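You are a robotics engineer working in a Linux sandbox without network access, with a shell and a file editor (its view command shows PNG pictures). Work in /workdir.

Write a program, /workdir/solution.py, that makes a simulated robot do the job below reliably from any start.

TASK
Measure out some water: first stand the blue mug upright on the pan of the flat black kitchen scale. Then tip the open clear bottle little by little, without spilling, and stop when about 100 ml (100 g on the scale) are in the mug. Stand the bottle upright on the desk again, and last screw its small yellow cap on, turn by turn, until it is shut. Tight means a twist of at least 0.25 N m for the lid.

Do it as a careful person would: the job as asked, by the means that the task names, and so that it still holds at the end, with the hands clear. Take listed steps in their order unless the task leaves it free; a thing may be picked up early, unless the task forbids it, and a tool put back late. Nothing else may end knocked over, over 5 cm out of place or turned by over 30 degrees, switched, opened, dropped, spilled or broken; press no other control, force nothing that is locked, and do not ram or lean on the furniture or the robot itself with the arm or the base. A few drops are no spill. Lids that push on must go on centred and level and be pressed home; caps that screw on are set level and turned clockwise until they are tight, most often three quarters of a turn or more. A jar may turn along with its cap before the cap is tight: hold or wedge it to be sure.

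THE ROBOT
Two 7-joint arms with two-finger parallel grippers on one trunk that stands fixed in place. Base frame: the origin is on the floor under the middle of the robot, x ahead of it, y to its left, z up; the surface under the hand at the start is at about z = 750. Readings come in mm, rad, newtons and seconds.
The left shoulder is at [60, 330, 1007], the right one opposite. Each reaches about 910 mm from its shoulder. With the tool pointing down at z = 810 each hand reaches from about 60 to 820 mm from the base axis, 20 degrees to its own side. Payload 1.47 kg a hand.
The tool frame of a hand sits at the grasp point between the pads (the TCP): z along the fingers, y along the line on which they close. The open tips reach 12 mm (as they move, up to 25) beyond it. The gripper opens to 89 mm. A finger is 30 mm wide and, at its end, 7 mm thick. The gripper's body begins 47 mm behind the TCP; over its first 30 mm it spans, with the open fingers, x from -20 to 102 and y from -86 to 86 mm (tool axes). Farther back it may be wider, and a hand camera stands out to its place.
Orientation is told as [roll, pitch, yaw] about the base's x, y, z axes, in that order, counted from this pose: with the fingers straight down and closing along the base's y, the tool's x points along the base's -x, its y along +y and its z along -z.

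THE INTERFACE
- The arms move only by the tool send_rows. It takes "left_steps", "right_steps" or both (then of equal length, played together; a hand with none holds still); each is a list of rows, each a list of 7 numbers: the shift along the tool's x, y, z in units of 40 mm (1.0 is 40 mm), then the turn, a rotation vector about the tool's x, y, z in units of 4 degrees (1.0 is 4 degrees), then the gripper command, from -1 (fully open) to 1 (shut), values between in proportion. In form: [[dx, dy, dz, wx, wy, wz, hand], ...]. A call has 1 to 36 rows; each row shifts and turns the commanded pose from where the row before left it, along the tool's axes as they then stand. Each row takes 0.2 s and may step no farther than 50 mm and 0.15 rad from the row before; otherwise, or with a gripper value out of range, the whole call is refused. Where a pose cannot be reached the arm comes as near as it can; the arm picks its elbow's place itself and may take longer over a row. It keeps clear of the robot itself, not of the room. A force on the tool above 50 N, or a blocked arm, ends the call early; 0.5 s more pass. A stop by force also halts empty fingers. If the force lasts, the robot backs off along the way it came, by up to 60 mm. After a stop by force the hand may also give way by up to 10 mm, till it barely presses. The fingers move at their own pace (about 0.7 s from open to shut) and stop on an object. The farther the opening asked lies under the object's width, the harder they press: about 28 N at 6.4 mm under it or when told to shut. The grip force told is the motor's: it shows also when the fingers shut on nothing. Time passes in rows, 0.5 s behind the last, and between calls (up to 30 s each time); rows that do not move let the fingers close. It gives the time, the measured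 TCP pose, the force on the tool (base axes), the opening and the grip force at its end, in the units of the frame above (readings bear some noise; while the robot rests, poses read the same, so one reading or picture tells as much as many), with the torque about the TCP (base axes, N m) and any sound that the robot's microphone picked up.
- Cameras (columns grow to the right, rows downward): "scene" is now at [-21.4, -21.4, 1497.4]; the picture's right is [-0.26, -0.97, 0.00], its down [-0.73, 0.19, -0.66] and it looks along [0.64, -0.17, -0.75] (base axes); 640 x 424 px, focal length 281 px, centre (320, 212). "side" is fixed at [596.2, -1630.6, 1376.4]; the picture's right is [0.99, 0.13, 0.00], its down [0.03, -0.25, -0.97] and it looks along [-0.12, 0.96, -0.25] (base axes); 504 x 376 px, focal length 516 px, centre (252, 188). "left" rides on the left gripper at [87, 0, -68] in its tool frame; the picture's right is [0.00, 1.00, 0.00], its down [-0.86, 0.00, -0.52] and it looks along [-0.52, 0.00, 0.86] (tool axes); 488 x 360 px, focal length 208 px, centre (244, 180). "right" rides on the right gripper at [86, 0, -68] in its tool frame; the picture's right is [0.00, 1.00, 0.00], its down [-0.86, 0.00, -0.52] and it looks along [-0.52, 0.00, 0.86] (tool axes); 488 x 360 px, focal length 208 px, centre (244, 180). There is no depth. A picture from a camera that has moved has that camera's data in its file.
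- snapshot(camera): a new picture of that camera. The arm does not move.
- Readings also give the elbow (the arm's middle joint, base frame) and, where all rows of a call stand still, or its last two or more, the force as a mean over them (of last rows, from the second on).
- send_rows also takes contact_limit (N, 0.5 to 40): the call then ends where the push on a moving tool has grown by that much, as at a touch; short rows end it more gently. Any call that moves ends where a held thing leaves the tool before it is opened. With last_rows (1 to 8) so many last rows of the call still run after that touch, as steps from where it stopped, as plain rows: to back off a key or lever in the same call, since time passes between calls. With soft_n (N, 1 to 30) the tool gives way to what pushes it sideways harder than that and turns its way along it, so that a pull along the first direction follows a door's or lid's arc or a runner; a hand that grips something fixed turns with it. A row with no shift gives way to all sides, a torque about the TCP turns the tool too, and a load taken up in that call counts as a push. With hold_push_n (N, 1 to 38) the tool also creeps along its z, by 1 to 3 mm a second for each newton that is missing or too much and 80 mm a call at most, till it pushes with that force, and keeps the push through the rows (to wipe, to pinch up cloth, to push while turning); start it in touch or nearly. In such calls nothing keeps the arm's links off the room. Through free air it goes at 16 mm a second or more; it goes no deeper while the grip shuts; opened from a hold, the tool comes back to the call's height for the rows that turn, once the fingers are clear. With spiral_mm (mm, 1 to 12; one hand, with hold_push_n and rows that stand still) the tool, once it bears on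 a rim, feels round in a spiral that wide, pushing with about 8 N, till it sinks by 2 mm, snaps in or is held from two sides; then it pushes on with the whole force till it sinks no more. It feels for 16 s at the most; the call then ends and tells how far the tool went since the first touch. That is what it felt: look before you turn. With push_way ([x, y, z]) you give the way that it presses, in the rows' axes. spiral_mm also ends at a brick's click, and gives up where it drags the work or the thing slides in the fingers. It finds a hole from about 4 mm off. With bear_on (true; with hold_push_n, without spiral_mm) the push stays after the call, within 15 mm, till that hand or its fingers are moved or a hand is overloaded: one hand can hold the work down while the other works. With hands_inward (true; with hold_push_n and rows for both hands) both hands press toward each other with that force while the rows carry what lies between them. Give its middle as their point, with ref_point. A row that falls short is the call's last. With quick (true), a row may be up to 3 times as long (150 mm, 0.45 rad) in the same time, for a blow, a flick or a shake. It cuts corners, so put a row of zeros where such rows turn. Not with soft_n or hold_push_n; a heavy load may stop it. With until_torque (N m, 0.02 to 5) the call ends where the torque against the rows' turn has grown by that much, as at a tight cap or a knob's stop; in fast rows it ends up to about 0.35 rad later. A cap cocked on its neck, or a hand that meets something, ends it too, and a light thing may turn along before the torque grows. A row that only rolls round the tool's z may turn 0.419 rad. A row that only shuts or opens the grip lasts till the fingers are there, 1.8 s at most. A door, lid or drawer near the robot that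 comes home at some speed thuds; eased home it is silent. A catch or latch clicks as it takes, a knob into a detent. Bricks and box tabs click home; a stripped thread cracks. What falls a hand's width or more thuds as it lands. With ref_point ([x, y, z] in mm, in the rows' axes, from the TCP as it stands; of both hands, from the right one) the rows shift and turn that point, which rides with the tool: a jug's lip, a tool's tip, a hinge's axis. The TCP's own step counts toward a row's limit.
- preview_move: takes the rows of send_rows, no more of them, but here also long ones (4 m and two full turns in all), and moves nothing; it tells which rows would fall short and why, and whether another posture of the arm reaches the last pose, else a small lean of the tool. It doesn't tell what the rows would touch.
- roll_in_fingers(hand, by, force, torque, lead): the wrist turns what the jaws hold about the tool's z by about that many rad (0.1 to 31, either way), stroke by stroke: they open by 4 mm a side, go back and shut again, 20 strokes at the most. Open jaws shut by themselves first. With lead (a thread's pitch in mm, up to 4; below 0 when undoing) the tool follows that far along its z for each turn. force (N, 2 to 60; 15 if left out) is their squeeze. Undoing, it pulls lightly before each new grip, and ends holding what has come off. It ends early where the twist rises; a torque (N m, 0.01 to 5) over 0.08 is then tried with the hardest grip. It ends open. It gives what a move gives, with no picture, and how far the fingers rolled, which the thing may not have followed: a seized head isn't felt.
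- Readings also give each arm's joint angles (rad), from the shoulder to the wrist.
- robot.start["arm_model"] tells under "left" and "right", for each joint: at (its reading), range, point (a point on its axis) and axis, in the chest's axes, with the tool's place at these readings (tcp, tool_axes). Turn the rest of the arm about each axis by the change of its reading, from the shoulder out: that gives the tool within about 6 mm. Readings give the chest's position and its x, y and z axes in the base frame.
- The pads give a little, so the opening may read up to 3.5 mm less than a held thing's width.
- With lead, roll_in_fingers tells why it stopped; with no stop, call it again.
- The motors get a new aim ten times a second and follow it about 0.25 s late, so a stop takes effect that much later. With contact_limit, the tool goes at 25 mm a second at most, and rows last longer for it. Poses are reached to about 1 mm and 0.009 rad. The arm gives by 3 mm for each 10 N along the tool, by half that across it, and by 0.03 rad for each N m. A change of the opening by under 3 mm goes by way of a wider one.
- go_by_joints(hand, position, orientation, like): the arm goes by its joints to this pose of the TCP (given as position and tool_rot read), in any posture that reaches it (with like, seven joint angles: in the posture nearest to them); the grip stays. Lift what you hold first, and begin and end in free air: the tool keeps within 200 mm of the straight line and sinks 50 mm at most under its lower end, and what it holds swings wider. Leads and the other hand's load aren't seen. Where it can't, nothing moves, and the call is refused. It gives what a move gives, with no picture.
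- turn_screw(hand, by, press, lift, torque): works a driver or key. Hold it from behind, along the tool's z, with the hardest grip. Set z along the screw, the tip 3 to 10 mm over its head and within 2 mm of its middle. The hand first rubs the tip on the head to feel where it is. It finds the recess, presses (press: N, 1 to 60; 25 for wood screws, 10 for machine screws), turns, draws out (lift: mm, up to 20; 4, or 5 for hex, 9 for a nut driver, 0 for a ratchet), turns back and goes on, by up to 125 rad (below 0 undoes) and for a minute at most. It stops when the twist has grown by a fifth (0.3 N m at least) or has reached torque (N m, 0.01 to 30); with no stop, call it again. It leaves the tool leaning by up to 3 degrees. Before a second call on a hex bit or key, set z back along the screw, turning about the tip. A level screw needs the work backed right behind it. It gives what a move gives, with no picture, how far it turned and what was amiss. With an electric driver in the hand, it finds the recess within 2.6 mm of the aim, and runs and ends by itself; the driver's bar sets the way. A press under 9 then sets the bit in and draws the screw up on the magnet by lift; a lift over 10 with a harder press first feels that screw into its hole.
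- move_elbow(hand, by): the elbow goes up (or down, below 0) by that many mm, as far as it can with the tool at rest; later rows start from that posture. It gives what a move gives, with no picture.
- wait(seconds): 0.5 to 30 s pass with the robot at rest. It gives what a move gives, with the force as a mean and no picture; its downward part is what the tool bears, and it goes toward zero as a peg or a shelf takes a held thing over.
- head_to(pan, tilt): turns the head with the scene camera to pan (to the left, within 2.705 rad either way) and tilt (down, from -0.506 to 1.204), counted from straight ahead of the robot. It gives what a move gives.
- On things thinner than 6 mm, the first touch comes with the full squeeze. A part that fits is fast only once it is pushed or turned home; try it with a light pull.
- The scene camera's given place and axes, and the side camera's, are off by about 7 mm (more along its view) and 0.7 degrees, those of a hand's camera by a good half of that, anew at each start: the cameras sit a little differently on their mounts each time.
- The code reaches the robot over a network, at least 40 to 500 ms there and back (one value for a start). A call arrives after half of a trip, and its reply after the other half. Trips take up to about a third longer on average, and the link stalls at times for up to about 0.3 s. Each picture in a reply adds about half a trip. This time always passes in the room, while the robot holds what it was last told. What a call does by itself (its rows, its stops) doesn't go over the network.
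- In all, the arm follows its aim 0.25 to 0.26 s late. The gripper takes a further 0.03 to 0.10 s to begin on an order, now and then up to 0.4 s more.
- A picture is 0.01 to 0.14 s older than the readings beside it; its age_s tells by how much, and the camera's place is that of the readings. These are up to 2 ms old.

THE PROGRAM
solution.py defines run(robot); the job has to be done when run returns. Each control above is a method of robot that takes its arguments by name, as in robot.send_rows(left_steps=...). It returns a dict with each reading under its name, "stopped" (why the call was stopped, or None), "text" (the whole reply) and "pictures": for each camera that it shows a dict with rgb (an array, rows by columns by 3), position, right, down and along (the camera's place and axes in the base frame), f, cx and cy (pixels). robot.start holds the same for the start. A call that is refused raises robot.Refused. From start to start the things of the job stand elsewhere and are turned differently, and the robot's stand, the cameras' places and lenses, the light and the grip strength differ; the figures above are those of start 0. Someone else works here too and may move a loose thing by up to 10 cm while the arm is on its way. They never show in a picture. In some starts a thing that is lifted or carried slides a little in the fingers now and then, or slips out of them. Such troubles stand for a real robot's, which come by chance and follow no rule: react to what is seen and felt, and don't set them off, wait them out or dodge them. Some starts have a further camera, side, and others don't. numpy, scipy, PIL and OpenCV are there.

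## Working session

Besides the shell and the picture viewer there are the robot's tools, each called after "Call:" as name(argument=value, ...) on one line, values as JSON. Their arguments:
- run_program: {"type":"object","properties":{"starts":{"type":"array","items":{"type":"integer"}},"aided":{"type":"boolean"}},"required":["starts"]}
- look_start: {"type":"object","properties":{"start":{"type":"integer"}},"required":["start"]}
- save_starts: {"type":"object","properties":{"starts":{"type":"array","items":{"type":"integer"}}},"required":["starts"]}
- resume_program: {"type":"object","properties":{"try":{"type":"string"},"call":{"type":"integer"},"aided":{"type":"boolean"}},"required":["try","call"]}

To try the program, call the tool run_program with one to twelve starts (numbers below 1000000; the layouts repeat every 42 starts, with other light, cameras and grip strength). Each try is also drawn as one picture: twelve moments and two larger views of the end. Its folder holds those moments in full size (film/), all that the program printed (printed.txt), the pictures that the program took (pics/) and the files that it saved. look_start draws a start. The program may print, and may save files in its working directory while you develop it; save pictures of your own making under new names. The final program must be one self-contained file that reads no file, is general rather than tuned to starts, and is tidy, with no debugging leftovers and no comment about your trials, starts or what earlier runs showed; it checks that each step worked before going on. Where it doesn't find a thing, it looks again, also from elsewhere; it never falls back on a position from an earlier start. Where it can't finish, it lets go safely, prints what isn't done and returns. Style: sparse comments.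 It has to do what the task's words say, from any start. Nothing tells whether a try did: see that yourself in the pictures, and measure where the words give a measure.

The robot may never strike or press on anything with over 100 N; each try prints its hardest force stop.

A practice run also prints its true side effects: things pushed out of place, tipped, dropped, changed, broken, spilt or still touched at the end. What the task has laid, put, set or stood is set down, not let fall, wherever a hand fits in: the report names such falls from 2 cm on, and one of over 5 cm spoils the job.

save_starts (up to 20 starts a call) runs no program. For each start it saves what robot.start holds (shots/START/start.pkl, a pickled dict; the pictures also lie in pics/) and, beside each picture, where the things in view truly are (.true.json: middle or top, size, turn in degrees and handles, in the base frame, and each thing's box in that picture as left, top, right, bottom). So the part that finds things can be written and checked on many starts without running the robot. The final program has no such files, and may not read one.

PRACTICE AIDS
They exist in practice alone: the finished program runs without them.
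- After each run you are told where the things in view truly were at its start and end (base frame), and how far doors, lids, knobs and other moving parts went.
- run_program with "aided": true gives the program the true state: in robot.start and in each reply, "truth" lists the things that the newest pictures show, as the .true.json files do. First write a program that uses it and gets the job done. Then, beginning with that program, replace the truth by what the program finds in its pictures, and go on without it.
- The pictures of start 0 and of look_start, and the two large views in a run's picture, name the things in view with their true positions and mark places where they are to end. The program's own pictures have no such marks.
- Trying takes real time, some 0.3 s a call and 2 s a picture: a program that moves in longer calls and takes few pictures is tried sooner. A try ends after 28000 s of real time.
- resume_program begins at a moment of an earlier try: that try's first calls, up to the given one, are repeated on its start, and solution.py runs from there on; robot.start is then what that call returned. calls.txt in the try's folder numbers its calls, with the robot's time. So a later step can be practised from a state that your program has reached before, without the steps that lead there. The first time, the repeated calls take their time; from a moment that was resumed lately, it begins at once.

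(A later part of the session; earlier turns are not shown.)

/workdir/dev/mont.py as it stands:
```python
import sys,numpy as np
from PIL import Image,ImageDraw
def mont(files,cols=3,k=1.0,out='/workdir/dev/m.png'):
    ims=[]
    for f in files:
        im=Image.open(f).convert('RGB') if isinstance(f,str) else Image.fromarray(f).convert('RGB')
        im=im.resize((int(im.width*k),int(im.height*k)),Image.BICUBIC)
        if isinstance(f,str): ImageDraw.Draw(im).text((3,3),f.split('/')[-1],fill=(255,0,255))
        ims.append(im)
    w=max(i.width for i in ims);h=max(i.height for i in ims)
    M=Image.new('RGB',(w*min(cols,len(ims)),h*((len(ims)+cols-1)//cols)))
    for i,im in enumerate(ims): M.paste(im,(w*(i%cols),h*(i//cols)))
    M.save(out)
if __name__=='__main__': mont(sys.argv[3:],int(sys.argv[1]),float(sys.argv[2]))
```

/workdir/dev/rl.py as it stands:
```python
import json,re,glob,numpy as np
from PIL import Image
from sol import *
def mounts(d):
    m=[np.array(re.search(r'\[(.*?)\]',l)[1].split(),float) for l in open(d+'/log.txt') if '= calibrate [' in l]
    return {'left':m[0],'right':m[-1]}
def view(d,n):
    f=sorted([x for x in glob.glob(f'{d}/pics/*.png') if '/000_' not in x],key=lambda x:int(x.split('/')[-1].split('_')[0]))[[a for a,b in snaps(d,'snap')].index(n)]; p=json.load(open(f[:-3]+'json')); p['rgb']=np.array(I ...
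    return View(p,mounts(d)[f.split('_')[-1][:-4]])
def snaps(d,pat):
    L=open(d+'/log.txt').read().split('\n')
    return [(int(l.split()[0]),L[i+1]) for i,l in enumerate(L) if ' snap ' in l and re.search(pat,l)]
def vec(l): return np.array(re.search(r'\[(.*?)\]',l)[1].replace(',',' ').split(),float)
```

Call:
run_program(starts=[233,239,240,241,244,245,246,247,248,249,250,251])

```text
start 233: the program ran to its end; ended at 352 s after 246 calls; force stops 0; side effects: none; picture: runs/018_start233/film.png
truly, at the start (base frame, mm): mug middle [519.0, -360.0, 797.0], turned -158.0 degrees; kitchen scale pan top [548.0, -70.0, 768.0], turned -90.0 degrees; water bottle middle [530.0, 66.0, 856.0], turned 100.0 degrees; orange desk middle [767.0, 380.0, 375.0], turned -90.0 degrees; kitchen scale tare button middle [444.0, -125.0, 769.0], slid to -0.0 (shut 0.0, open 2.0); kitchen scale middle [530.0, -70.0, 759.0], turned -90.0 degrees; lid middle [500.0, 200.0, 756.0], turned -90.0 degrees
truly, at the end (base frame, mm): mug middle [563.0, -82.0, 815.0], turned -40.0 degrees; kitchen scale pan top [548.0, -70.0, 768.0], turned -90.0 degrees; water bottle middle [443.0, 68.0, 856.0], turned 105.0 degrees; orange desk middle [767.0, 380.0, 375.0], turned -90.0 degrees; lid middle [443.0, 68.0, 960.0], turned -41.0 degrees; kitchen scale tare button middle [444.0, -125.0, 769.0], slid to -0.0 (shut 0.0, open 2.0); kitchen scale middle [530.0, -70.0, 759.0], turned -90.0 degrees; spare white queen middle [672.0, 355.0, 765.0], turned -90.0 degrees; clock start and pause key middle [665.0, 148.0, 767.0], slid to -0.0 (shut 0.0, open 2.0); clock lever middle [708.0, 130.0, 800.0], turned to 3.5 degrees (shut -4.0, open 4.0); clock plus one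 minute key middle [665.0, 124.0, 767.0], slid to -0.0 (shut 0.0, open 2.0); spare black queen middle [697.0, 347.0, 765.0], turned -90.0 degrees
truly, parts that move: kitchen scale tare button slides from 0 (shut) to 2 (open) mm: -0 at the start, -0 to -0 on the way, -0 at the end; clock lever turns from -4 (shut) to 4 (open) degrees: 3.5 at the start, 3.5 to 3.5 on the way, 3.5 at the end; clock plus one minute key slides from 0 (shut) to 2 (open) mm: -0 at the start, -0 to -0 on the way, -0 at the end; clock reset key slides from 0 (shut) to 2 (open) mm: -0 at the start, -0 to -0 on the way, -0 at the end; clock start and pause key slides from 0 (shut) to 2 (open) mm: -0 at the start, -0 to -0 on the way, -0 at the end; top desk pedestal drawer slides from 0 (shut) to 455 (open) mm: 0 at the start, 0 to 0 on the way, 0 at the end; tester clear key slides from 0 (shut) to 2 (open) mm: -0 at the start, -0 to -0 on the way, -0 at the end; tester ping key slides from 0 (shut) to 2 (open) mm: -0 at the start, -0 to -0 on the way, -0 at the end
Done: 101 g of water are in the mug and the bottle is shut.

start 239: the program ran to its end; ended at 367 s after 273 calls; force stops 0; side effects: none; picture: runs/018_start239/film.png
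truly, at the start (base frame, mm): mug middle [399.0, -303.0, 797.0], turned -177.0 degrees; kitchen scale pan top [448.0, -70.0, 768.0], turned -90.0 degrees; water bottle middle [477.0, 107.0, 856.0], turned -30.0 degrees; orange desk middle [666.0, 380.0, 375.0], turned -90.0 degrees; lid middle [400.0, 200.0, 756.0], turned -90.0 degrees; kitchen scale tare button middle [344.0, -125.0, 769.0], slid to -0.0 (shut 0.0, open 2.0); clock lever middle [608.0, 130.0, 800.0], turned to 3.5 degrees (shut -4.0, open 4.0); kitchen scale middle [430.0, -70.0, 759.0], turned -90.0 degrees; chess clock middle [595.0, 130.0, 773.0], turned -90.0 degrees
truly, at the end (base frame, mm): mug middle [442.0, -87.0, 815.0], turned -110.0 degrees; kitchen scale pan top [448.0, -70.0, 768.0], turned -90.0 degrees; water bottle middle [378.0, 70.0, 856.0], turned -10.0 degrees; orange desk middle [666.0, 380.0, 375.0], turned -90.0 degrees; lid middle [378.0, 70.0, 960.0], turned -61.0 degrees; kitchen scale tare button middle [344.0, -125.0, 769.0], slid to -0.0 (shut 0.0, open 2.0); kitchen scale middle [430.0, -70.0, 759.0], turned -90.0 degrees; spare white queen middle [572.0, 355.0, 765.0], turned -90.0 degrees; clock lever middle [608.0, 130.0, 800.0], turned to 3.5 degrees (shut -4.0, open 4.0); spare black queen middle [597.0, 347.0, 765.0], turned -90.0 degrees; wooden piece tray middle [582.0, 385.0, 757.0], turned -86.0 degrees; chess clock middle [595.0, 130.0, 773.0], turned -90.0 degrees; white jack plug middle [665.0, 186.0, 754.0], turned 9.0 degrees; white serial lead middle [687.0, 272.0, 755.0]
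truly, parts that move: kitchen scale tare button slides from 0 (shut) to 2 (open) mm: -0 at the start, -0 to -0 on the way, -0 at the end; clock lever turns from -4 (shut) to 4 (open) degrees: 3.5 at the start, 3.5 to 3.5 on the way, 3.5 at the end; clock start and pause key slides from 0 (shut) to 2 (open) mm: -0 at the start, -0 to -0 on the way, -0 at the end; clock plus one minute key slides from 0 (shut) to 2 (open) mm: -0 at the start, -0 to -0 on the way, -0 at the end; clock reset key slides from 0 (shut) to 2 (open) mm: -0 at the start, -0 to -0 on the way, -0 at the end; tester clear key slides from 0 (shut) to 2 (open) mm: -0 at the start, -0 to -0 on the way, -0 at the end; tester ping key slides from 0 (shut) to 2 (open) mm: -0 at the start, -0 to -0 on the way, -0 at the end
Done: 101 g of water are in the mug and the bottle is shut.

start 240: the program ran to its end; ended at 314 s after 218 calls; force stops 0; side effects: none; picture: runs/018_start240/film.png
truly, at the start (base frame, mm): mug middle [499.0, -394.0, 797.0], turned -49.0 degrees; kitchen scale pan top [548.0, -120.0, 768.0], turned -90.0 degrees; water bottle middle [428.0, 51.0, 856.0], turned 90.0 degrees; orange desk middle [767.0, 330.0, 375.0], turned -90.0 degrees; kitchen scale tare button middle [444.0, -175.0, 769.0], slid to -0.0 (shut 0.0, open 2.0); kitchen scale middle [530.0, -120.0, 759.0], turned -90.0 degrees
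truly, at the end (base frame, mm): mug middle [555.0, -130.0, 815.0], turned -50.0 degrees; kitchen scale pan top [548.0, -120.0, 768.0], turned -90.0 degrees; water bottle middle [435.0, 35.0, 856.0], turned 74.0 degrees; orange desk middle [767.0, 330.0, 375.0], turned -90.0 degrees; lid middle [435.0, 35.0, 960.0], turned -34.0 degrees; kitchen scale tare button middle [444.0, -175.0, 769.0], slid to -0.0 (shut 0.0, open 2.0); kitchen scale middle [530.0, -120.0, 759.0], turned -90.0 degrees; spare white queen middle [672.0, 305.0, 765.0], turned -90.0 degrees; wooden piece tray middle [682.0, 335.0, 757.0], turned -86.0 degrees; spare black queen middle [697.0, 297.0, 765.0], turned -90.0 degrees
truly, parts that move: kitchen scale tare button slides from 0 (shut) to 2 (open) mm: -0 at the start, -0 to -0 on the way, -0 at the end; clock lever turns from -4 (shut) to 4 (open) degrees: 3.5 at the start, 3.5 to 3.5 on the way, 3.5 at the end; clock plus one minute key slides from 0 (shut) to 2 (open) mm: -0 at the start, -0 to -0 on the way, -0 at the end; clock reset key slides from 0 (shut) to 2 (open) mm: -0 at the start, -0 to -0 on the way, -0 at the end; clock start and pause key slides from 0 (shut) to 2 (open) mm: -0 at the start, -0 to -0 on the way, -0 at the end; tester clear key slides from 0 (shut) to 2 (open) mm: -0 at the start, -0 to -0 on the way, -0 at the end; tester ping key slides from 0 (shut) to 2 (open) mm: -0 at the start, -0 to -0 on the way, -0 at the end
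Done: 101 g of water are in the mug and the bottle is shut.

start 241: the program ran to its end; ended at 378 s after 286 calls; force stops 0; side effects: none; picture: runs/018_start241/film.png
truly, at the start (base frame, mm): mug middle [533.0, -288.0, 797.0], turned -91.0 degrees; kitchen scale pan top [498.0, -70.0, 768.0], turned -90.0 degrees; water bottle middle [540.0, 91.0, 856.0], turned 42.0 degrees; orange desk middle [717.0, 380.0, 375.0], turned -90.0 degrees; lid middle [450.0, 200.0, 756.0], turned -90.0 degrees; kitchen scale tare button middle [394.0, -125.0, 769.0], slid to -0.0 (shut 0.0, open 2.0)
truly, at the end (base frame, mm): mug middle [498.0, -89.0, 815.0], turned -90.0 degrees; kitchen scale pan top [498.0, -70.0, 768.0], turned -90.0 degrees; water bottle middle [411.0, 65.0, 856.0], turned 49.0 degrees; orange desk middle [717.0, 380.0, 375.0], turned -90.0 degrees; lid middle [411.0, 65.0, 960.0], turned -49.0 degrees; kitchen scale tare button middle [394.0, -125.0, 769.0], slid to -0.0 (shut 0.0, open 2.0); kitchen scale middle [480.0, -70.0, 759.0], turned -90.0 degrees; spare white queen middle [622.0, 355.0, 765.0], turned -90.0 degrees; clock lever middle [658.0, 130.0, 800.0], turned to 3.5 degrees (shut -4.0, open 4.0); clock start and pause key middle [615.0, 148.0, 767.0], slid to -0.0 (shut 0.0, open 2.0); spare black queen middle [647.0, 347.0, 765.0], turned -90.0 degrees; clock plus one minute key middle [615.0, 124.0, 767.0], slid to -0.0 (shut 0.0, open 2.0); wooden piece tray middle [632.0, 385.0, 757.0], turned -86.0 degrees; chess clock middle [645.0, 130.0, 773.0], turned -90.0 degrees; clock reset key middle [615.0, 100.0, 767.0], slid to -0.0 (shut 0.0, open 2.0)
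truly, parts that move: kitchen scale tare button slides from 0 (shut) to 2 (open) mm: -0 at the start, -0 to -0 on the way, -0 at the end; clock lever turns from -4 (shut) to 4 (open) degrees: 3.5 at the start, 3.5 to 3.5 on the way, 3.5 at the end; tester ping key slides from 0 (shut) to 2 (open) mm: -0 at the start, -0 to -0 on the way, -0 at the end; clock start and pause key slides from 0 (shut) to 2 (open) mm: -0 at the start, -0 to -0 on the way, -0 at the end; tester clear key slides from 0 (shut) to 2 (open) mm: -0 at the start, -0 to -0 on the way, -0 at the end; clock plus one minute key slides from 0 (shut) to 2 (open) mm: -0 at the start, -0 to -0 on the way, -0 at the end; clock reset key slides from 0 (shut) to 2 (open) mm: -0 at the start, -0 to -0 on the way, -0 at the end; top right parts cabinet drawer slides from 0 (shut) to 125 (open) mm: 0 at the start, 0 to 0 on the way, 0 at the end
Done: 105 g of water are in the mug and the bottle is shut.

start 244: the program ran to its end; ended at 290 s after 225 calls; force stops 0; side effects: none; picture: runs/018_start244/film.png
truly, at the start (base frame, mm): mug middle [465.0, -272.0, 797.0], turned -137.0 degrees; kitchen scale pan top [548.0, -70.0, 768.0], turned -90.0 degrees; water bottle middle [485.0, 81.0, 856.0], turned -32.0 degrees; orange desk middle [767.0, 380.0, 375.0], turned -90.0 degrees; kitchen scale tare button middle [444.0, -125.0, 769.0], slid to -0.0 (shut 0.0, open 2.0); kitchen scale middle [530.0, -70.0, 759.0], turned -90.0 degrees
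truly, at the end (base frame, mm): mug middle [543.0, -86.0, 815.0], turned -110.0 degrees; kitchen scale pan top [548.0, -70.0, 768.0], turned -90.0 degrees; water bottle middle [442.0, 66.0, 856.0], turned -33.0 degrees; orange desk middle [767.0, 380.0, 375.0], turned -90.0 degrees; lid middle [442.0, 66.0, 960.0], turned -45.0 degrees; kitchen scale tare button middle [444.0, -125.0, 769.0], slid to -0.0 (shut 0.0, open 2.0); kitchen scale middle [530.0, -70.0, 759.0], turned -90.0 degrees; spare white queen middle [672.0, 355.0, 765.0], turned -90.0 degrees; clock start and pause key middle [665.0, 148.0, 767.0], slid to -0.0 (shut 0.0, open 2.0); clock lever middle [708.0, 130.0, 800.0], turned to 3.5 degrees (shut -4.0, open 4.0); spare black queen middle [697.0, 347.0, 765.0], turned -90.0 degrees; clock plus one minute key middle [665.0, 124.0, 767.0], slid to -0.0 (shut 0.0, open 2.0)
truly, parts that move: kitchen scale tare button slides from 0 (shut) to 2 (open) mm: -0 at the start, -0 to -0 on the way, -0 at the end; clock lever turns from -4 (shut) to 4 (open) degrees: 3.5 at the start, 3.5 to 3.5 on the way, 3.5 at the end; clock start and pause key slides from 0 (shut) to 2 (open) mm: -0 at the start, -0 to -0 on the way, -0 at the end; clock plus one minute key slides from 0 (shut) to 2 (open) mm: -0 at the start, -0 to -0 on the way, -0 at the end; clock reset key slides from 0 (shut) to 2 (open) mm: -0 at the start, -0 to -0 on the way, -0 at the end; tester clear key slides from 0 (shut) to 2 (open) mm: -0 at the start, -0 to -0 on the way, -0 at the end; tester ping key slides from 0 (shut) to 2 (open) mm: -0 at the start, -0 to -0 on the way, -0 at the end
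Done: 100 g of water are in the mug and the bottle is shut.

start 245: the program ran to its end; ended at 299 s after 228 calls; force stops 0; side effects: none; picture: runs/018_start245/film.png
truly, at the start (base frame, mm): mug middle [403.0, -319.0, 797.0], turned 152.0 degrees; kitchen scale pan top [498.0, -70.0, 768.0], turned -90.0 degrees; water bottle middle [428.0, 120.0, 856.0], turned 54.0 degrees; orange desk middle [717.0, 380.0, 375.0], turned -90.0 degrees; kitchen scale tare button middle [394.0, -125.0, 769.0], slid to -0.0 (shut 0.0, open 2.0); lid middle [450.0, 200.0, 756.0], turned -90.0 degrees; kitchen scale middle [480.0, -70.0, 759.0], turned -90.0 degrees
truly, at the end (base frame, mm): mug middle [493.0, -88.0, 815.0], turned -110.0 degrees; kitchen scale pan top [498.0, -70.0, 768.0], turned -90.0 degrees; water bottle middle [413.0, 66.0, 856.0], turned 60.0 degrees; orange desk middle [717.0, 380.0, 375.0], turned -90.0 degrees; lid middle [413.0, 66.0, 960.0], turned -53.0 degrees; kitchen scale tare button middle [394.0, -125.0, 769.0], slid to -0.0 (shut 0.0, open 2.0); kitchen scale middle [480.0, -70.0, 759.0], turned -90.0 degrees; spare white queen middle [622.0, 355.0, 765.0], turned -90.0 degrees; clock lever middle [658.0, 130.0, 800.0], turned to 3.5 degrees (shut -4.0, open 4.0); spare black queen middle [647.0, 347.0, 765.0], turned -90.0 degrees; clock plus one minute key middle [615.0, 124.0, 767.0], slid to -0.0 (shut 0.0, open 2.0); wooden piece tray middle [632.0, 385.0, 757.0], turned -86.0 degrees; chess clock middle [645.0, 130.0, 773.0], turned -90.0 degrees; clock reset key middle [615.0, 100.0, 767.0], slid to -0.0 (shut 0.0, open 2.0)
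truly, parts that move: kitchen scale tare button slides from 0 (shut) to 2 (open) mm: -0 at the start, -0 to -0 on the way, -0 at the end; clock lever turns from -4 (shut) to 4 (open) degrees: 3.5 at the start, 3.5 to 3.5 on the way, 3.5 at the end; clock start and pause key slides from 0 (shut) to 2 (open) mm: -0 at the start, -0 to -0 on the way, -0 at the end; clock plus one minute key slides from 0 (shut) to 2 (open) mm: -0 at the start, -0 to -0 on the way, -0 at the end; clock reset key slides from 0 (shut) to 2 (open) mm: -0 at the start, -0 to -0 on the way, -0 at the end; tester ping key slides from 0 (shut) to 2 (open) mm: -0 at the start, -0 to -0 on the way, -0 at the end; tester clear key slides from 0 (shut) to 2 (open) mm: -0 at the start, -0 to -0 on the way, -0 at the end
Done: 98 g of water are in the mug and the bottle is shut.

start 246: the program ran to its end; ended at 342 s after 289 calls; force stops 0; side effects: none; picture: runs/018_start246/film.png
truly, at the start (base frame, mm): mug middle [451.0, -238.0, 797.0], turned -90.0 degrees; kitchen scale pan top [548.0, -70.0, 768.0], turned -90.0 degrees; water bottle middle [413.0, 162.0, 856.0], turned 80.0 degrees; orange desk middle [767.0, 380.0, 375.0], turned -90.0 degrees; kitchen scale tare button middle [444.0, -125.0, 769.0], slid to -0.0 (shut 0.0, open 2.0); kitchen scale middle [530.0, -70.0, 759.0], turned -90.0 degrees; lid middle [500.0, 200.0, 756.0], turned -90.0 degrees
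truly, at the end (base frame, mm): mug middle [548.0, -87.0, 815.0], turned -90.0 degrees; kitchen scale pan top [548.0, -70.0, 768.0], turned -90.0 degrees; water bottle middle [444.0, 64.0, 856.0], turned 75.0 degrees; orange desk middle [767.0, 380.0, 375.0], turned -90.0 degrees; lid middle [444.0, 64.0, 960.0], turned -41.0 degrees; kitchen scale tare button middle [444.0, -125.0, 769.0], slid to -0.0 (shut 0.0, open 2.0); kitchen scale middle [530.0, -70.0, 759.0], turned -90.0 degrees; spare white queen middle [672.0, 355.0, 765.0], turned -90.0 degrees; clock start and pause key middle [665.0, 148.0, 767.0], slid to -0.0 (shut 0.0, open 2.0); clock lever middle [708.0, 130.0, 800.0], turned to 3.5 degrees (shut -4.0, open 4.0); spare black queen middle [697.0, 347.0, 765.0], turned -90.0 degrees; clock plus one minute key middle [665.0, 124.0, 767.0], slid to -0.0 (shut 0.0, open 2.0)
truly, parts that move: kitchen scale tare button slides from 0 (shut) to 2 (open) mm: -0 at the start, -0 to -0 on the way, -0 at the end; clock lever turns from -4 (shut) to 4 (open) degrees: 3.5 at the start, 3.5 to 3.5 on the way, 3.5 at the end; clock plus one minute key slides from 0 (shut) to 2 (open) mm: -0 at the start, -0 to -0 on the way, -0 at the end; clock start and pause key slides from 0 (shut) to 2 (open) mm: -0 at the start, -0 to -0 on the way, -0 at the end; clock reset key slides from 0 (shut) to 2 (open) mm: -0 at the start, -0 to -0 on the way, -0 at the end; top desk pedestal drawer slides from 0 (shut) to 455 (open) mm: 0 at the start, 0 to 0 on the way, 0 at the end; tester clear key slides from 0 (shut) to 2 (open) mm: -0 at the start, -0 to -0 on the way, -0 at the end; tester ping key slides from 0 (shut) to 2 (open) mm: -0 at the start, -0 to -0 on the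 way, -0 at the end
Done: 103 g of water are in the mug and the bottle is shut.

start 247: the program ran to its end; ended at 301 s after 211 calls; force stops 0; side effects: none; picture: runs/018_start247/film.png
truly, at the start (base frame, mm): mug middle [495.0, -216.0, 797.0], turned -74.0 degrees; kitchen scale pan top [498.0, -20.0, 768.0], turned -90.0 degrees; water bottle middle [375.0, 221.0, 856.0], turned 159.0 degrees; orange desk middle [717.0, 430.0, 375.0], turned -90.0 degrees; lid middle [450.0, 250.0, 756.0], turned -90.0 degrees; kitchen scale tare button middle [394.0, -75.0, 769.0], slid to -0.0 (shut 0.0, open 2.0); kitchen scale middle [480.0, -20.0, 759.0], turned -90.0 degrees; clock lever middle [658.0, 180.0, 800.0], turned to 3.5 degrees (shut -4.0, open 4.0)
truly, at the end (base frame, mm): mug middle [504.0, -37.0, 815.0], turned -70.0 degrees; kitchen scale pan top [498.0, -20.0, 768.0], turned -90.0 degrees; water bottle middle [412.0, 118.0, 856.0], turned 141.0 degrees; orange desk middle [717.0, 430.0, 375.0], turned -90.0 degrees; lid middle [412.0, 118.0, 960.0], turned -53.0 degrees; kitchen scale tare button middle [394.0, -75.0, 769.0], slid to -0.0 (shut 0.0, open 2.0); kitchen scale middle [480.0, -20.0, 759.0], turned -90.0 degrees; clock lever middle [658.0, 180.0, 800.0], turned to 3.5 degrees (shut -4.0, open 4.0); clock start and pause key middle [615.0, 198.0, 767.0], slid to -0.0 (shut 0.0, open 2.0); clock plus one minute key middle [615.0, 174.0, 767.0], slid to -0.0 (shut 0.0, open 2.0); chess clock middle [645.0, 180.0, 773.0], turned -90.0 degrees; spare white queen middle [622.0, 405.0, 765.0], turned -90.0 degrees; spare black queen middle [647.0, 397.0, 765.0], turned -90.0 degrees; wooden piece tray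 middle [632.0, 435.0, 757.0], turned -86.0 degrees
truly, parts that move: kitchen scale tare button slides from 0 (shut) to 2 (open) mm: -0 at the start, -0 to -0 on the way, -0 at the end; clock lever turns from -4 (shut) to 4 (open) degrees: 3.5 at the start, 3.5 to 3.5 on the way, 3.5 at the end; tester clear key slides from 0 (shut) to 2 (open) mm: -0 at the start, -0 to -0 on the way, -0 at the end; tester ping key slides from 0 (shut) to 2 (open) mm: -0 at the start, -0 to -0 on the way, -0 at the end; clock reset key slides from 0 (shut) to 2 (open) mm: -0 at the start, -0 to -0 on the way, -0 at the end; clock plus one minute key slides from 0 (shut) to 2 (open) mm: -0 at the start, -0 to -0 on the way, -0 at the end; clock start and pause key slides from 0 (shut) to 2 (open) mm: -0 at the start, -0 to -0 on the way, -0 at the end
Done: 100 g of water are in the mug and the bottle is shut.

start 248: the program ran to its end; ended at 286 s after 217 calls; force stops 0; side effects: none; picture: runs/018_start248/film.png
truly, at the start (base frame, mm): mug middle [408.0, -261.0, 797.0], turned -47.0 degrees; kitchen scale pan top [498.0, -70.0, 768.0], turned -90.0 degrees; water bottle middle [434.0, 95.0, 856.0], turned 45.0 degrees; orange desk middle [717.0, 380.0, 375.0], turned -90.0 degrees; lid middle [450.0, 200.0, 756.0], turned -90.0 degrees; kitchen scale tare button middle [394.0, -125.0, 769.0], slid to -0.0 (shut 0.0, open 2.0); clock lever middle [658.0, 130.0, 800.0], turned to 3.5 degrees (shut -4.0, open 4.0)
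truly, at the end (base frame, mm): mug middle [509.0, -81.0, 815.0], turned -51.0 degrees; kitchen scale pan top [498.0, -70.0, 768.0], turned -90.0 degrees; water bottle middle [414.0, 65.0, 856.0], turned 51.0 degrees; orange desk middle [717.0, 380.0, 375.0], turned -90.0 degrees; lid middle [414.0, 65.0, 960.0], turned -49.0 degrees; kitchen scale tare button middle [394.0, -125.0, 769.0], slid to -0.0 (shut 0.0, open 2.0); kitchen scale middle [480.0, -70.0, 759.0], turned -90.0 degrees; spare white queen middle [622.0, 355.0, 765.0], turned -90.0 degrees; clock lever middle [658.0, 130.0, 800.0], turned to 3.5 degrees (shut -4.0, open 4.0); clock start and pause key middle [615.0, 148.0, 767.0], slid to -0.0 (shut 0.0, open 2.0); spare black queen middle [647.0, 347.0, 765.0], turned -90.0 degrees; clock plus one minute key middle [615.0, 124.0, 767.0], slid to -0.0 (shut 0.0, open 2.0); wooden piece tray middle [632.0, 385.0, 757.0], turned -86.0 degrees; chess clock middle [645.0, 130.0, 773.0], turned -90.0 degrees; clock reset key middle [615.0, 100.0, 767.0], slid to -0.0 (shut 0.0, open 2.0)
truly, parts that move: kitchen scale tare button slides from 0 (shut) to 2 (open) mm: -0 at the start, -0 to -0 on the way, -0 at the end; clock lever turns from -4 (shut) to 4 (open) degrees: 3.5 at the start, 3.5 to 3.5 on the way, 3.5 at the end; clock start and pause key slides from 0 (shut) to 2 (open) mm: -0 at the start, -0 to -0 on the way, -0 at the end; clock plus one minute key slides from 0 (shut) to 2 (open) mm: -0 at the start, -0 to -0 on the way, -0 at the end; clock reset key slides from 0 (shut) to 2 (open) mm: -0 at the start, -0 to -0 on the way, -0 at the end; tester ping key slides from 0 (shut) to 2 (open) mm: -0 at the start, -0 to -0 on the way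, -0 at the end; tester clear key slides from 0 (shut) to 2 (open) mm: -0 at the start, -0 to -0 on the way, -0 at the end; top desk pedestal drawer slides from 0 (shut) to 455 (open) mm: 0 at the start, 0 to 0 on the way, 0 at the end
Done: 99 g of water are in the mug and the bottle is shut.

start 249: the program ran to its end; ended at 292 s after 215 calls; force stops 0; side effects: none; picture: runs/018_start249/film.png
truly, at the start (base frame, mm): mug middle [481.0, -347.0, 797.0], turned -54.0 degrees; kitchen scale pan top [498.0, -70.0, 768.0], turned -90.0 degrees; water bottle middle [551.0, 109.0, 856.0], turned 118.0 degrees; orange desk middle [717.0, 380.0, 375.0], turned -90.0 degrees; lid middle [450.0, 200.0, 756.0], turned -90.0 degrees; kitchen scale tare button middle [394.0, -125.0, 769.0], slid to -0.0 (shut 0.0, open 2.0); kitchen scale middle [480.0, -70.0, 759.0], turned -90.0 degrees; clock lever middle [658.0, 130.0, 800.0], turned to 3.5 degrees (shut -4.0, open 4.0); chess clock middle [645.0, 130.0, 773.0], turned -90.0 degrees
truly, at the end (base frame, mm): mug middle [508.0, -83.0, 815.0], turned -50.0 degrees; kitchen scale pan top [498.0, -70.0, 768.0], turned -90.0 degrees; water bottle middle [412.0, 63.0, 856.0], turned 120.0 degrees; orange desk middle [717.0, 380.0, 375.0], turned -90.0 degrees; lid middle [412.0, 63.0, 960.0], turned -49.0 degrees; kitchen scale tare button middle [394.0, -125.0, 769.0], slid to -0.0 (shut 0.0, open 2.0); kitchen scale middle [480.0, -70.0, 759.0], turned -90.0 degrees; spare white queen middle [622.0, 355.0, 765.0], turned -90.0 degrees; clock lever middle [658.0, 130.0, 800.0], turned to 3.5 degrees (shut -4.0, open 4.0); clock start and pause key middle [615.0, 148.0, 767.0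], slid to -0.0 (shut 0.0, open 2.0); spare black queen middle [647.0, 347.0, 765.0], turned -90.0 degrees; clock plus one minute key middle [615.0, 124.0, 767.0], slid to -0.0 (shut 0.0, open 2.0); wooden piece tray middle [632.0, 385.0, 757.0], turned -86.0 degrees; chess clock middle [645.0, 130.0, 773.0], turned -90.0 degrees; clock reset key middle [615.0, 100.0, 767.0], slid to -0.0 (shut 0.0, open 2.0)
truly, parts that move: kitchen scale tare button slides from 0 (shut) to 2 (open) mm: -0 at the start, -0 to -0 on the way, -0 at the end; clock lever turns from -4 (shut) to 4 (open) degrees: 3.5 at the start, 3.5 to 3.5 on the way, 3.5 at the end; tester ping key slides from 0 (shut) to 2 (open) mm: -0 at the start, -0 to -0 on the way, -0 at the end; tester clear key slides from 0 (shut) to 2 (open) mm: -0 at the start, -0 to -0 on the way, -0 at the end; clock start and pause key slides from 0 (shut) to 2 (open) mm: -0 at the start, -0 to -0 on the way, -0 at the end; clock plus one minute key slides from 0 (shut) to 2 (open) mm: -0 at the start, -0 to -0 on the way, -0 at the end; clock reset key slides from 0 (shut) to 2 (open) mm: -0 at the start, -0 to -0 on the way, -0 at the end
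Done: 98 g of water are in the mug and the bottle is shut.

start 250: the program ran to its end; ended at 333 s after 227 calls; force stops 0; side effects: none; picture: runs/018_start250/film.png
truly, at the start (base frame, mm): mug middle [359.0, -309.0, 797.0], turned -80.0 degrees; kitchen scale pan top [448.0, -120.0, 768.0], turned -90.0 degrees; water bottle middle [457.0, 57.0, 856.0], turned 12.0 degrees; orange desk middle [667.0, 330.0, 375.0], turned -90.0 degrees; kitchen scale tare button middle [344.0, -175.0, 769.0], slid to -0.0 (shut 0.0, open 2.0); lid middle [400.0, 150.0, 756.0], turned -90.0 degrees; kitchen scale middle [430.0, -120.0, 759.0], turned -90.0 degrees
truly, at the end (base frame, mm): mug middle [451.0, -134.0, 815.0], turned -80.0 degrees; kitchen scale pan top [448.0, -120.0, 768.0], turned -90.0 degrees; water bottle middle [379.0, 17.0, 856.0], turned 32.0 degrees; orange desk middle [667.0, 330.0, 375.0], turned -90.0 degrees; lid middle [379.0, 17.0, 960.0], turned -62.0 degrees; kitchen scale tare button middle [344.0, -175.0, 769.0], slid to -0.0 (shut 0.0, open 2.0); kitchen scale middle [430.0, -120.0, 759.0], turned -90.0 degrees; spare white queen middle [572.0, 305.0, 765.0], turned -90.0 degrees; spare black queen middle [597.0, 297.0, 765.0], turned -90.0 degrees; wooden piece tray middle [582.0, 335.0, 757.0], turned -86.0 degrees; clock lever middle [608.0, 80.0, 800.0], turned to 3.5 degrees (shut -4.0, open 4.0); clock start and pause key middle [565.0, 98.0, 767.0], slid to -0.0 (shut 0.0, open 2.0); chess clock middle [595.0, 80.0, 773.0], turned -90.0 degrees; white rook middle [646.0, 446.0, 770.0], turned -98.0 degrees; white serial lead middle [687.0, 222.0, 755.0]
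truly, parts that move: kitchen scale tare button slides from 0 (shut) to 2 (open) mm: -0 at the start, -0 to -0 on the way, -0 at the end; clock lever turns from -4 (shut) to 4 (open) degrees: 3.5 at the start, 3.5 to 3.5 on the way, 3.5 at the end; clock start and pause key slides from 0 (shut) to 2 (open) mm: -0 at the start, -0 to -0 on the way, -0 at the end; clock plus one minute key slides from 0 (shut) to 2 (open) mm: -0 at the start, -0 to -0 on the way, -0 at the end; clock reset key slides from 0 (shut) to 2 (open) mm: -0 at the start, -0 to -0 on the way, -0 at the end; tester ping key slides from 0 (shut) to 2 (open) mm: -0 at the start, -0 to -0 on the way, -0 at the end; tester clear key slides from 0 (shut) to 2 (open) mm: -0 at the start, -0 to -0 on the way, -0 at the end
Done: 101 g of water are in the mug and the bottle is shut.

start 251: the program ran to its end; ended at 373 s after 226 calls; force stops 0; side effects: none; picture: runs/018_start251/film.png
truly, at the start (base frame, mm): mug middle [409.0, -245.0, 797.0], turned -52.0 degrees; kitchen scale pan top [448.0, -70.0, 768.0], turned -90.0 degrees; water bottle middle [468.0, 187.0, 856.0], turned -2.0 degrees; orange desk middle [667.0, 380.0, 375.0], turned -90.0 degrees; kitchen scale tare button middle [344.0, -125.0, 769.0], slid to -0.0 (shut 0.0, open 2.0); kitchen scale middle [430.0, -70.0, 759.0], turned -90.0 degrees; lid middle [400.0, 200.0, 756.0], turned -90.0 degrees
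truly, at the end (base frame, mm): mug middle [460.0, -83.0, 815.0], turned -50.0 degrees; kitchen scale pan top [448.0, -70.0, 768.0], turned -90.0 degrees; water bottle middle [379.0, 64.0, 856.0], turned 6.0 degrees; orange desk middle [667.0, 380.0, 375.0], turned -90.0 degrees; lid middle [379.0, 64.0, 960.0], turned -67.0 degrees; kitchen scale tare button middle [344.0, -125.0, 769.0], slid to -0.0 (shut 0.0, open 2.0); kitchen scale middle [430.0, -70.0, 759.0], turned -90.0 degrees; spare white queen middle [572.0, 355.0, 765.0], turned -90.0 degrees; clock lever middle [608.0, 130.0, 800.0], turned to 3.5 degrees (shut -4.0, open 4.0); clock start and pause key middle [565.0, 148.0, 767.0], slid to -0.0 (shut 0.0, open 2.0); spare black queen middle [597.0, 347.0, 765.0], turned -90.0 degrees; wooden piece tray middle [582.0, 385.0, 757.0], turned -86.0 degrees; chess clock middle [595.0, 130.0, 773.0], turned -90.0 degrees; white serial lead middle [687.0, 272.0, 755.0]
truly, parts that move: kitchen scale tare button slides from 0 (shut) to 2 (open) mm: -0 at the start, -0 to -0 on the way, -0 at the end; clock lever turns from -4 (shut) to 4 (open) degrees: 3.5 at the start, 3.5 to 3.5 on the way, 3.5 at the end; clock start and pause key slides from 0 (shut) to 2 (open) mm: -0 at the start, -0 to -0 on the way, -0 at the end; clock plus one minute key slides from 0 (shut) to 2 (open) mm: -0 at the start, -0 to -0 on the way, -0 at the end; clock reset key slides from 0 (shut) to 2 (open) mm: -0 at the start, -0 to -0 on the way, -0 at the end; tester ping key slides from 0 (shut) to 2 (open) mm: -0 at the start, -0 to -0 on the way, -0 at the end; tester clear key slides from 0 (shut) to 2 (open) mm: -0 at the start, -0 to -0 on the way, -0 at the end
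Done: 101 g of water are in the mug and the bottle is shut.
```

```bash
cd /workdir && python dev/dig.py '018*' | sed -E 's/^ g .*(( [0-9None]+){9})$/ g..\1/'
```

```text
== 018_start233
 g.. 387 388 390 393 394 396 397 400 401
 rim 22 24 24 22 24 22 22 22 22 | label 63 63 20 20 64 63 59 59 58 59 63 | min cal=287 rim=0.55 handle=0.83 display=0.96 rimH=0.52 collar=0.08 label=0.22 cap=0.28 displayP=0.95 held_collarP=0.25 rimP=0.64 capH=0.23
  64:release_mug@841.5 101:set_bottle_down@897.9 pv 202:stand_bottle@1115.5 <left hand out of reach, approached as far as the arm can: row 4 (row 4: the arm is stretched; short > 208:set_bottle_down@854.5 233:set_cap@981.9 234:roll4.259T@978.8 236:tighten@978.9
== 018_start239
 g.. 384 385 390 394 397 394 395 399 401
 rim 24 24 24 24 24 24 24 | label 63 63 63 63 63 63 63 | min cal=307 rim=0.59 handle=0.93 display=0.96 rimH=0.39 collar=0.09 label=0.22 displayP=0.96 held_collarP=0.24 rimP=0.66 cap=0.28 capH=0.24
  49:release_mug@840.0 232:set_bottle_down@850.7 259:set_cap@988.8 260:set_cap@982.2 <the left tool went since the first touch: [-1.9, -1.4, -6.3] stopped in row 3 (left hand): it sank a> 261:roll4.433T@979.5 263:tighten@979.6
== 018_start240
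 g.. 389 392 388 389 390 391 394 399 401
 rim 24 24 24 24 20 20 20 | label 66 66 66 64 63 63 63 | min cal=328 rim=0.7 handle=0.88 display=0.96 rimH=0.51 collar=0.07 label=0.24 displayP=0.95 held_collarP=0.25 rimP=0.64 cap=0.28 capH=0.23
  50:release_mug@847.4 pv pv 177:set_bottle_down@856.5 205:set_cap@979.0 206:roll4.259T@976.2 208:tighten@976.3
== 018_start241
 g.. 387 392 396 398 395 396 397 402 405
 rim 22 24 22 22 22 24 | label 62 62 62 63 62 62 63 | min cal=274 rim=0.77 handle=0.81 display=0.97 rimH=0.4 collar=0.08 label=0.26 displayP=0.96 held_collarP=0.21 rimP=0.56 cap=0.28 capH=0.23
  58:release_mug@840.9 70 go_by_joints REFUSED it found no way there; nothing moved 246:set_bottle_down@851.9 273:set_cap@982.0 274:roll4.276T@979.0 276:tighten@979.9
== 018_start244
 g.. 384 387 390 393 396 397 398 399 400
 rim 22 22 22 24 24 22 | label 65 65 64 65 65 65 64 | min cal=207 rim=0.64 handle=0.91 display=0.97 rimH=0.6 collar=0.07 label=0.24 displayP=0.96 held_collarP=0.23 rimP=0.64 cap=0.27 capH=0.21
  47:release_mug@841.8 pv 183:set_bottle_down@850.3 211:set_cap@990.1 212:set_cap@983.8 <the left tool went since the first touch: [-2.1, 1.2, -6.4] stopped in row 3 (left hand): it sank an> 213:roll4.52T@980.6 215:tighten@980.9
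== 018_start245
 g.. 388 389 390 392 393 394 397 400 398
 rim 20 20 20 20 20 20 | label 62 62 61 62 62 62 62 | min cal=171 rim=0.74 handle=0.83 display=0.96 rimH=0.52 collar=0.07 label=0.21 displayP=0.96 held_collarP=0.24 rimP=0.62 cap=0.28 capH=0.22
  59:release_mug@841.9 71 go_by_joints REFUSED it found no way there; nothing moved 189:set_bottle_down@850.9 214:set_cap@989.4 215:set_cap@983.0 <the left tool went since the first touch: [-0.9, 2.3, -6.5] stopped in row 3 (left hand): it sank an> 216:roll4.259T@980.4 218:tighten@980.5
== 018_start246
 g.. 395 396 397 398 399 396 397 399 403
 rim 22 24 24 22 22 24 | label 63 64 63 63 63 63 63 | min cal=246 rim=0.72 handle=0.9 display=0.95 rimH=0.57 collar=0.07 label=0.22 displayP=0.95 held_collarP=0.25 rimP=0.6 cap=0.28 capH=0.22
  47:release_mug@841.2 pv 249:set_bottle_down@850.1 275:set_cap@989.5 276:set_cap@982.3 <the left tool went since the first touch: [-0.7, -0.6, -0.1]> 277:roll4.276T@980.3 279:tighten@981.0
== 018_start247
 g.. 390 393 394 395 396 392 395 398 400
 rim 24 24 24 24 24 24 | label 64 64 64 64 64 64 63 | min cal=224 rim=0.78 handle=0.91 display=0.97 rimH=0.63 collar=0.08 label=0.17 displayP=0.96 held_collarP=0.23 rimP=0.54 cap=0.29 capH=0.25
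  47:release_mug@840.5 172:set_bottle_down@849.1 198:set_cap@981.5 199:roll4.712T@979.2 201:tighten@979.3
== 018_start248
 g.. 385 387 388 389 392 394 395 396 399
 rim 24 24 24 24 24 22 22 | label 64 64 64 64 64 64 64 | min cal=205 rim=0.76 handle=0.9 display=0.97 rimH=0.7 collar=0.07 label=0.25 displayP=0.96 held_collarP=0.24 rimP=0.59 cap=0.29 capH=0.23
  49:release_mug@840.9 61 go_by_joints REFUSED it found no way there; nothing moved 177:set_bottle_down@849.6 204:set_cap@983.4 205:roll4.259T@981.3 207:tighten@981.4
== 018_start249
 g.. 387 383 387 389 390 391 394 396 398
 rim 22 22 22 22 22 22 22 | label 65 63 64 64 63 63 65 | min cal=242 rim=0.79 handle=0.88 display=0.96 rimH=0.76 collar=0.07 label=0.23 displayP=0.95 held_collarP=0.27 rimP=0.69 cap=0.28 capH=0.19
  49:release_mug@841.5 61 go_by_joints REFUSED it found no way there; nothing moved 169:stand_bottle@1115.3 <left hand out of reach, approached as far as the arm can: row 4 (row 4: the arm is stretched; short > 175:set_bottle_down@850.7 202:set_cap@982.8 203:roll4.276T@979.8 205:tighten@979.9
== 018_start250
 g.. 379 386 390 391 388 390 392 398 401
 rim 22 22 20 20 20 20 20 20 12 | label 63 63 63 57 56 57 57 54 63 | min cal=256 rim=0.73 handle=0.87 display=0.97 rimH=0.68 collar=0.08 label=0.19 displayP=0.96 held_collarP=0.3 rimP=0.64 cap=0.29 capH=0.23
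  40:carry_mug@870.0 41:rim=None(0.11) 66:release_mug@849.8 181:stand_bottle@1110.3 <left hand out of reach, approached as far as the arm can: row 4 (row 4: the arm is stretched; short > 187:set_bottle_down@865.0 214:set_cap@982.4 215:roll4.451T@979.7 217:tighten@979.7
== 018_start251
 g.. 383 380 381 386 388 389 391 398 401
 rim 22 -4 22 22 22 22 22 22 | label 63 63 63 63 63 63 62 | min cal=255 rim=0.78 handle=0.86 display=0.95 rimH=0.7 collar=0.09 label=0.24 displayP=0.95 held_collarP=0.28 rimP=0.65 cap=0.28 capH=0.24
  50:release_mug@849.2 75:release_mug@840.7 184:set_bottle_down@850.7 213:set_cap@982.4 214:roll4.259T@979.5 216:tighten@979.6
```

```bash
cd /workdir/dev && f(){ grep -A$3 "^$2 " ../runs/$1/log.txt | sed -E 's/ q \[[^]]*\]//; s/ +/ /g' | cut -c1-170; echo; }; f 018_start250 36 15; f 016_start144 42 14; f 018_start233 90 18; python - <<'EOF'
from rl import *
from mont import mont
ims=[]
for s,n in (('018_start250',39),('018_start250',41),('016_start144',45),('016_start144',47)):
    ims.append(np.uint8(view(f'/workdir/runs/{s}',n).rgb))
d='/workdir/runs/018_start233'
for n,l in snaps(d,'label_height')[1:3]: ims.append(np.uint8(view(d,n).rgb))
mont(ims,3,0.8)
EOF
```

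```text
36 snap right held_rim<carry_mug
 = find_rim [ 356.4 -291.3 845.2] 0.76
37 carry_mug<place_mug r 66.8 [355.9, -292.1, 864.0] [ 0.1 -0.3 -80.1] F [-0.7, 0.8, -3.3] o 77.1
38 snap right held_rim<carry_mug
 = find_rim [ 355.9 -290.9 886. ] 0.68
39 snap right held_rim<carry_mug
 = find_rim [ 356.8 -294.1 884. ] 0.69
40 carry_mug<place_mug r 69.7 [366.1, -274.5, 870.0] [ 0.2 0.1 -80.1] F [-3.4, -1.1, 10.6] o 23.2 stopped in row 3 (right hand): the force on the tool changed by as much 
41 snap right held_rim<carry_mug
 = find_rim None 0.11
42 release_mug<place_mug r 72.8 [366.0, -274.9, 868.8] [ 0.5 0. -80.1] F [-0.05, 0.14, 0.17] o 88.9
43 release_mug<place_mug r 74.7 [365.7, -276.0, 1021.0] [ -0.1 0.3 -80.1] F [0.1, 0.1, 0.1] o 88.9
44 search<locate_mug r 75.9 [376.2, -328.4, 1024.4] [ -0.1 -0.1 -80.1] F [-0.5, 0.6, 0.8] o 88.9
45 snap right search<locate_mug
 = find_rim [ 394.5 -261.1 845. ] 0.84
 = find_handle 279.00 0.88

42 carry_mug<place_mug r 73.5 [433.0, -311.7, 864.4] [ 0. 0. -132.5] F [0.6, 0.4, -2.8] o 77.4
43 snap right held_rim<carry_mug
 = find_rim [ 434.3 -310.4 884.4] 0.54
44 carry_mug<place_mug r 76.4 [436.3, -276.0, 865.9] [ 0. -0.2 -141.9] F [0.5, -0.8, -0.9] o 77.6 stopped in row 5 (right hand): the force on the tool changed by as much 
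45 snap right held_rim<carry_mug
 = find_rim [ 436.2 -278.4 845.9] 0.60
46 carry_mug<place_mug r 81.0 [440.3, -224.2, 903.1] [ 0.1 0. -155. ] F [-0.2, 0.7, -0.7] o 0.0
47 snap right held_rim<carry_mug
 = find_rim None 0.26
48 release_mug<place_mug r 83.0 [441.2, -224.0, 902.8] [ 0. 0. -155.1] F [0.2, -0.03, -0.03] o 88.8
49 release_mug<place_mug r 84.6 [440.6, -225.9, 1025.9] [ 0.1 -0.1 -154.6] F [-0.9, -0.3, -0.7] o 88.8
50 search<locate_mug r 85.8 [391.7, -247.1, 1025.3] [ -0.3 0. -154.6] F [0.2, -1.0, 0.3] o 88.8
51 snap right search<locate_mug
 = find_rim [ 453.7 -300.4 845. ] 0.78
 = find_handle 38.00 0.84

90 pour<measure_water l 150.9 [441.0, 280.0, 1119.7] [ 0.1 -0.2 -90. ] F [-0.8, 0.7, 0.0] o 88.8
91 pour<measure_water go_by_joints l 156.2 [440.3, 280.1, 1120.0] [ 0.1 -0.1 30.3] F [-0.2, 0.3, 1.3] o 88.8
92 pour<measure_water r 158.2 [528.7, 66.1, 889.1] [ 0.6 -67.7 -0.6] F [0.8, 0.3, -2.0] o 59.4
93 snap right label_height<follow_slide
 = find_label 63 0.28
94 carry_bottle<pour r 161.5 [585.1, 96.4, 893.2] [ -0.2 -68.6 -11.8] F [0.5, 2.2, 3.2] o 59.4
95 snap right label_height<follow_slide
 = find_label 20 0.34
96 stand_bottle<measure_water l 162.9 [439.1, 279.8, 1120.0] [ 0.1 -0.1 30.3] F [0.4, 0.5, 0.3] o 88.8
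97 stand_bottle<measure_water go_by_joints l 163.8 [439.9, 280.3, 1119.9] [ 0.1 -0.1 30.3] F [0.1, 0.3, -0.9] o 88.8
98 snap left stand_bottle<measure_water
 = find_cap [499.4 201.4] 0.28
99 snap right label_height<follow_slide
 = find_label 20 0.33
100 carry_bottle<stand_bottle r 169.1 [440.9, 64.6, 933.6] [ 0.6 -67.6 -0.6] F [-0.6, 0.3, -3.6] o 58.8
101 set_bottle_down<stand_bottle r 172.7 [441.5, 64.4, 897.9] [ 0.4 -67.6 -0.4] F [0.3, -0.8, -0.3] o 58.8 stopped in row 14 (right hand): the force on the tool changed b
102 set_bottle_down<stand_bottle r 174.2 [441.0, 64.1, 898.2] [ 0.4 -67.6 -0.4] F [0.36, 0.0, -0.05] o 79.7
103 set_bottle_down<stand_bottle r 176.8 [441.5, 64.2, 849.9] [ 0.3 -68.2 0. ] F [0.4, -0.6, 0.3] o 79.7
104 grip_bottle<set_bottle_down r 178.3 [441.3, 64.5, 850.2] [ 0.1 -68.3 0.1] F [-0.21, -0.23, 1.66] o 58.8
```

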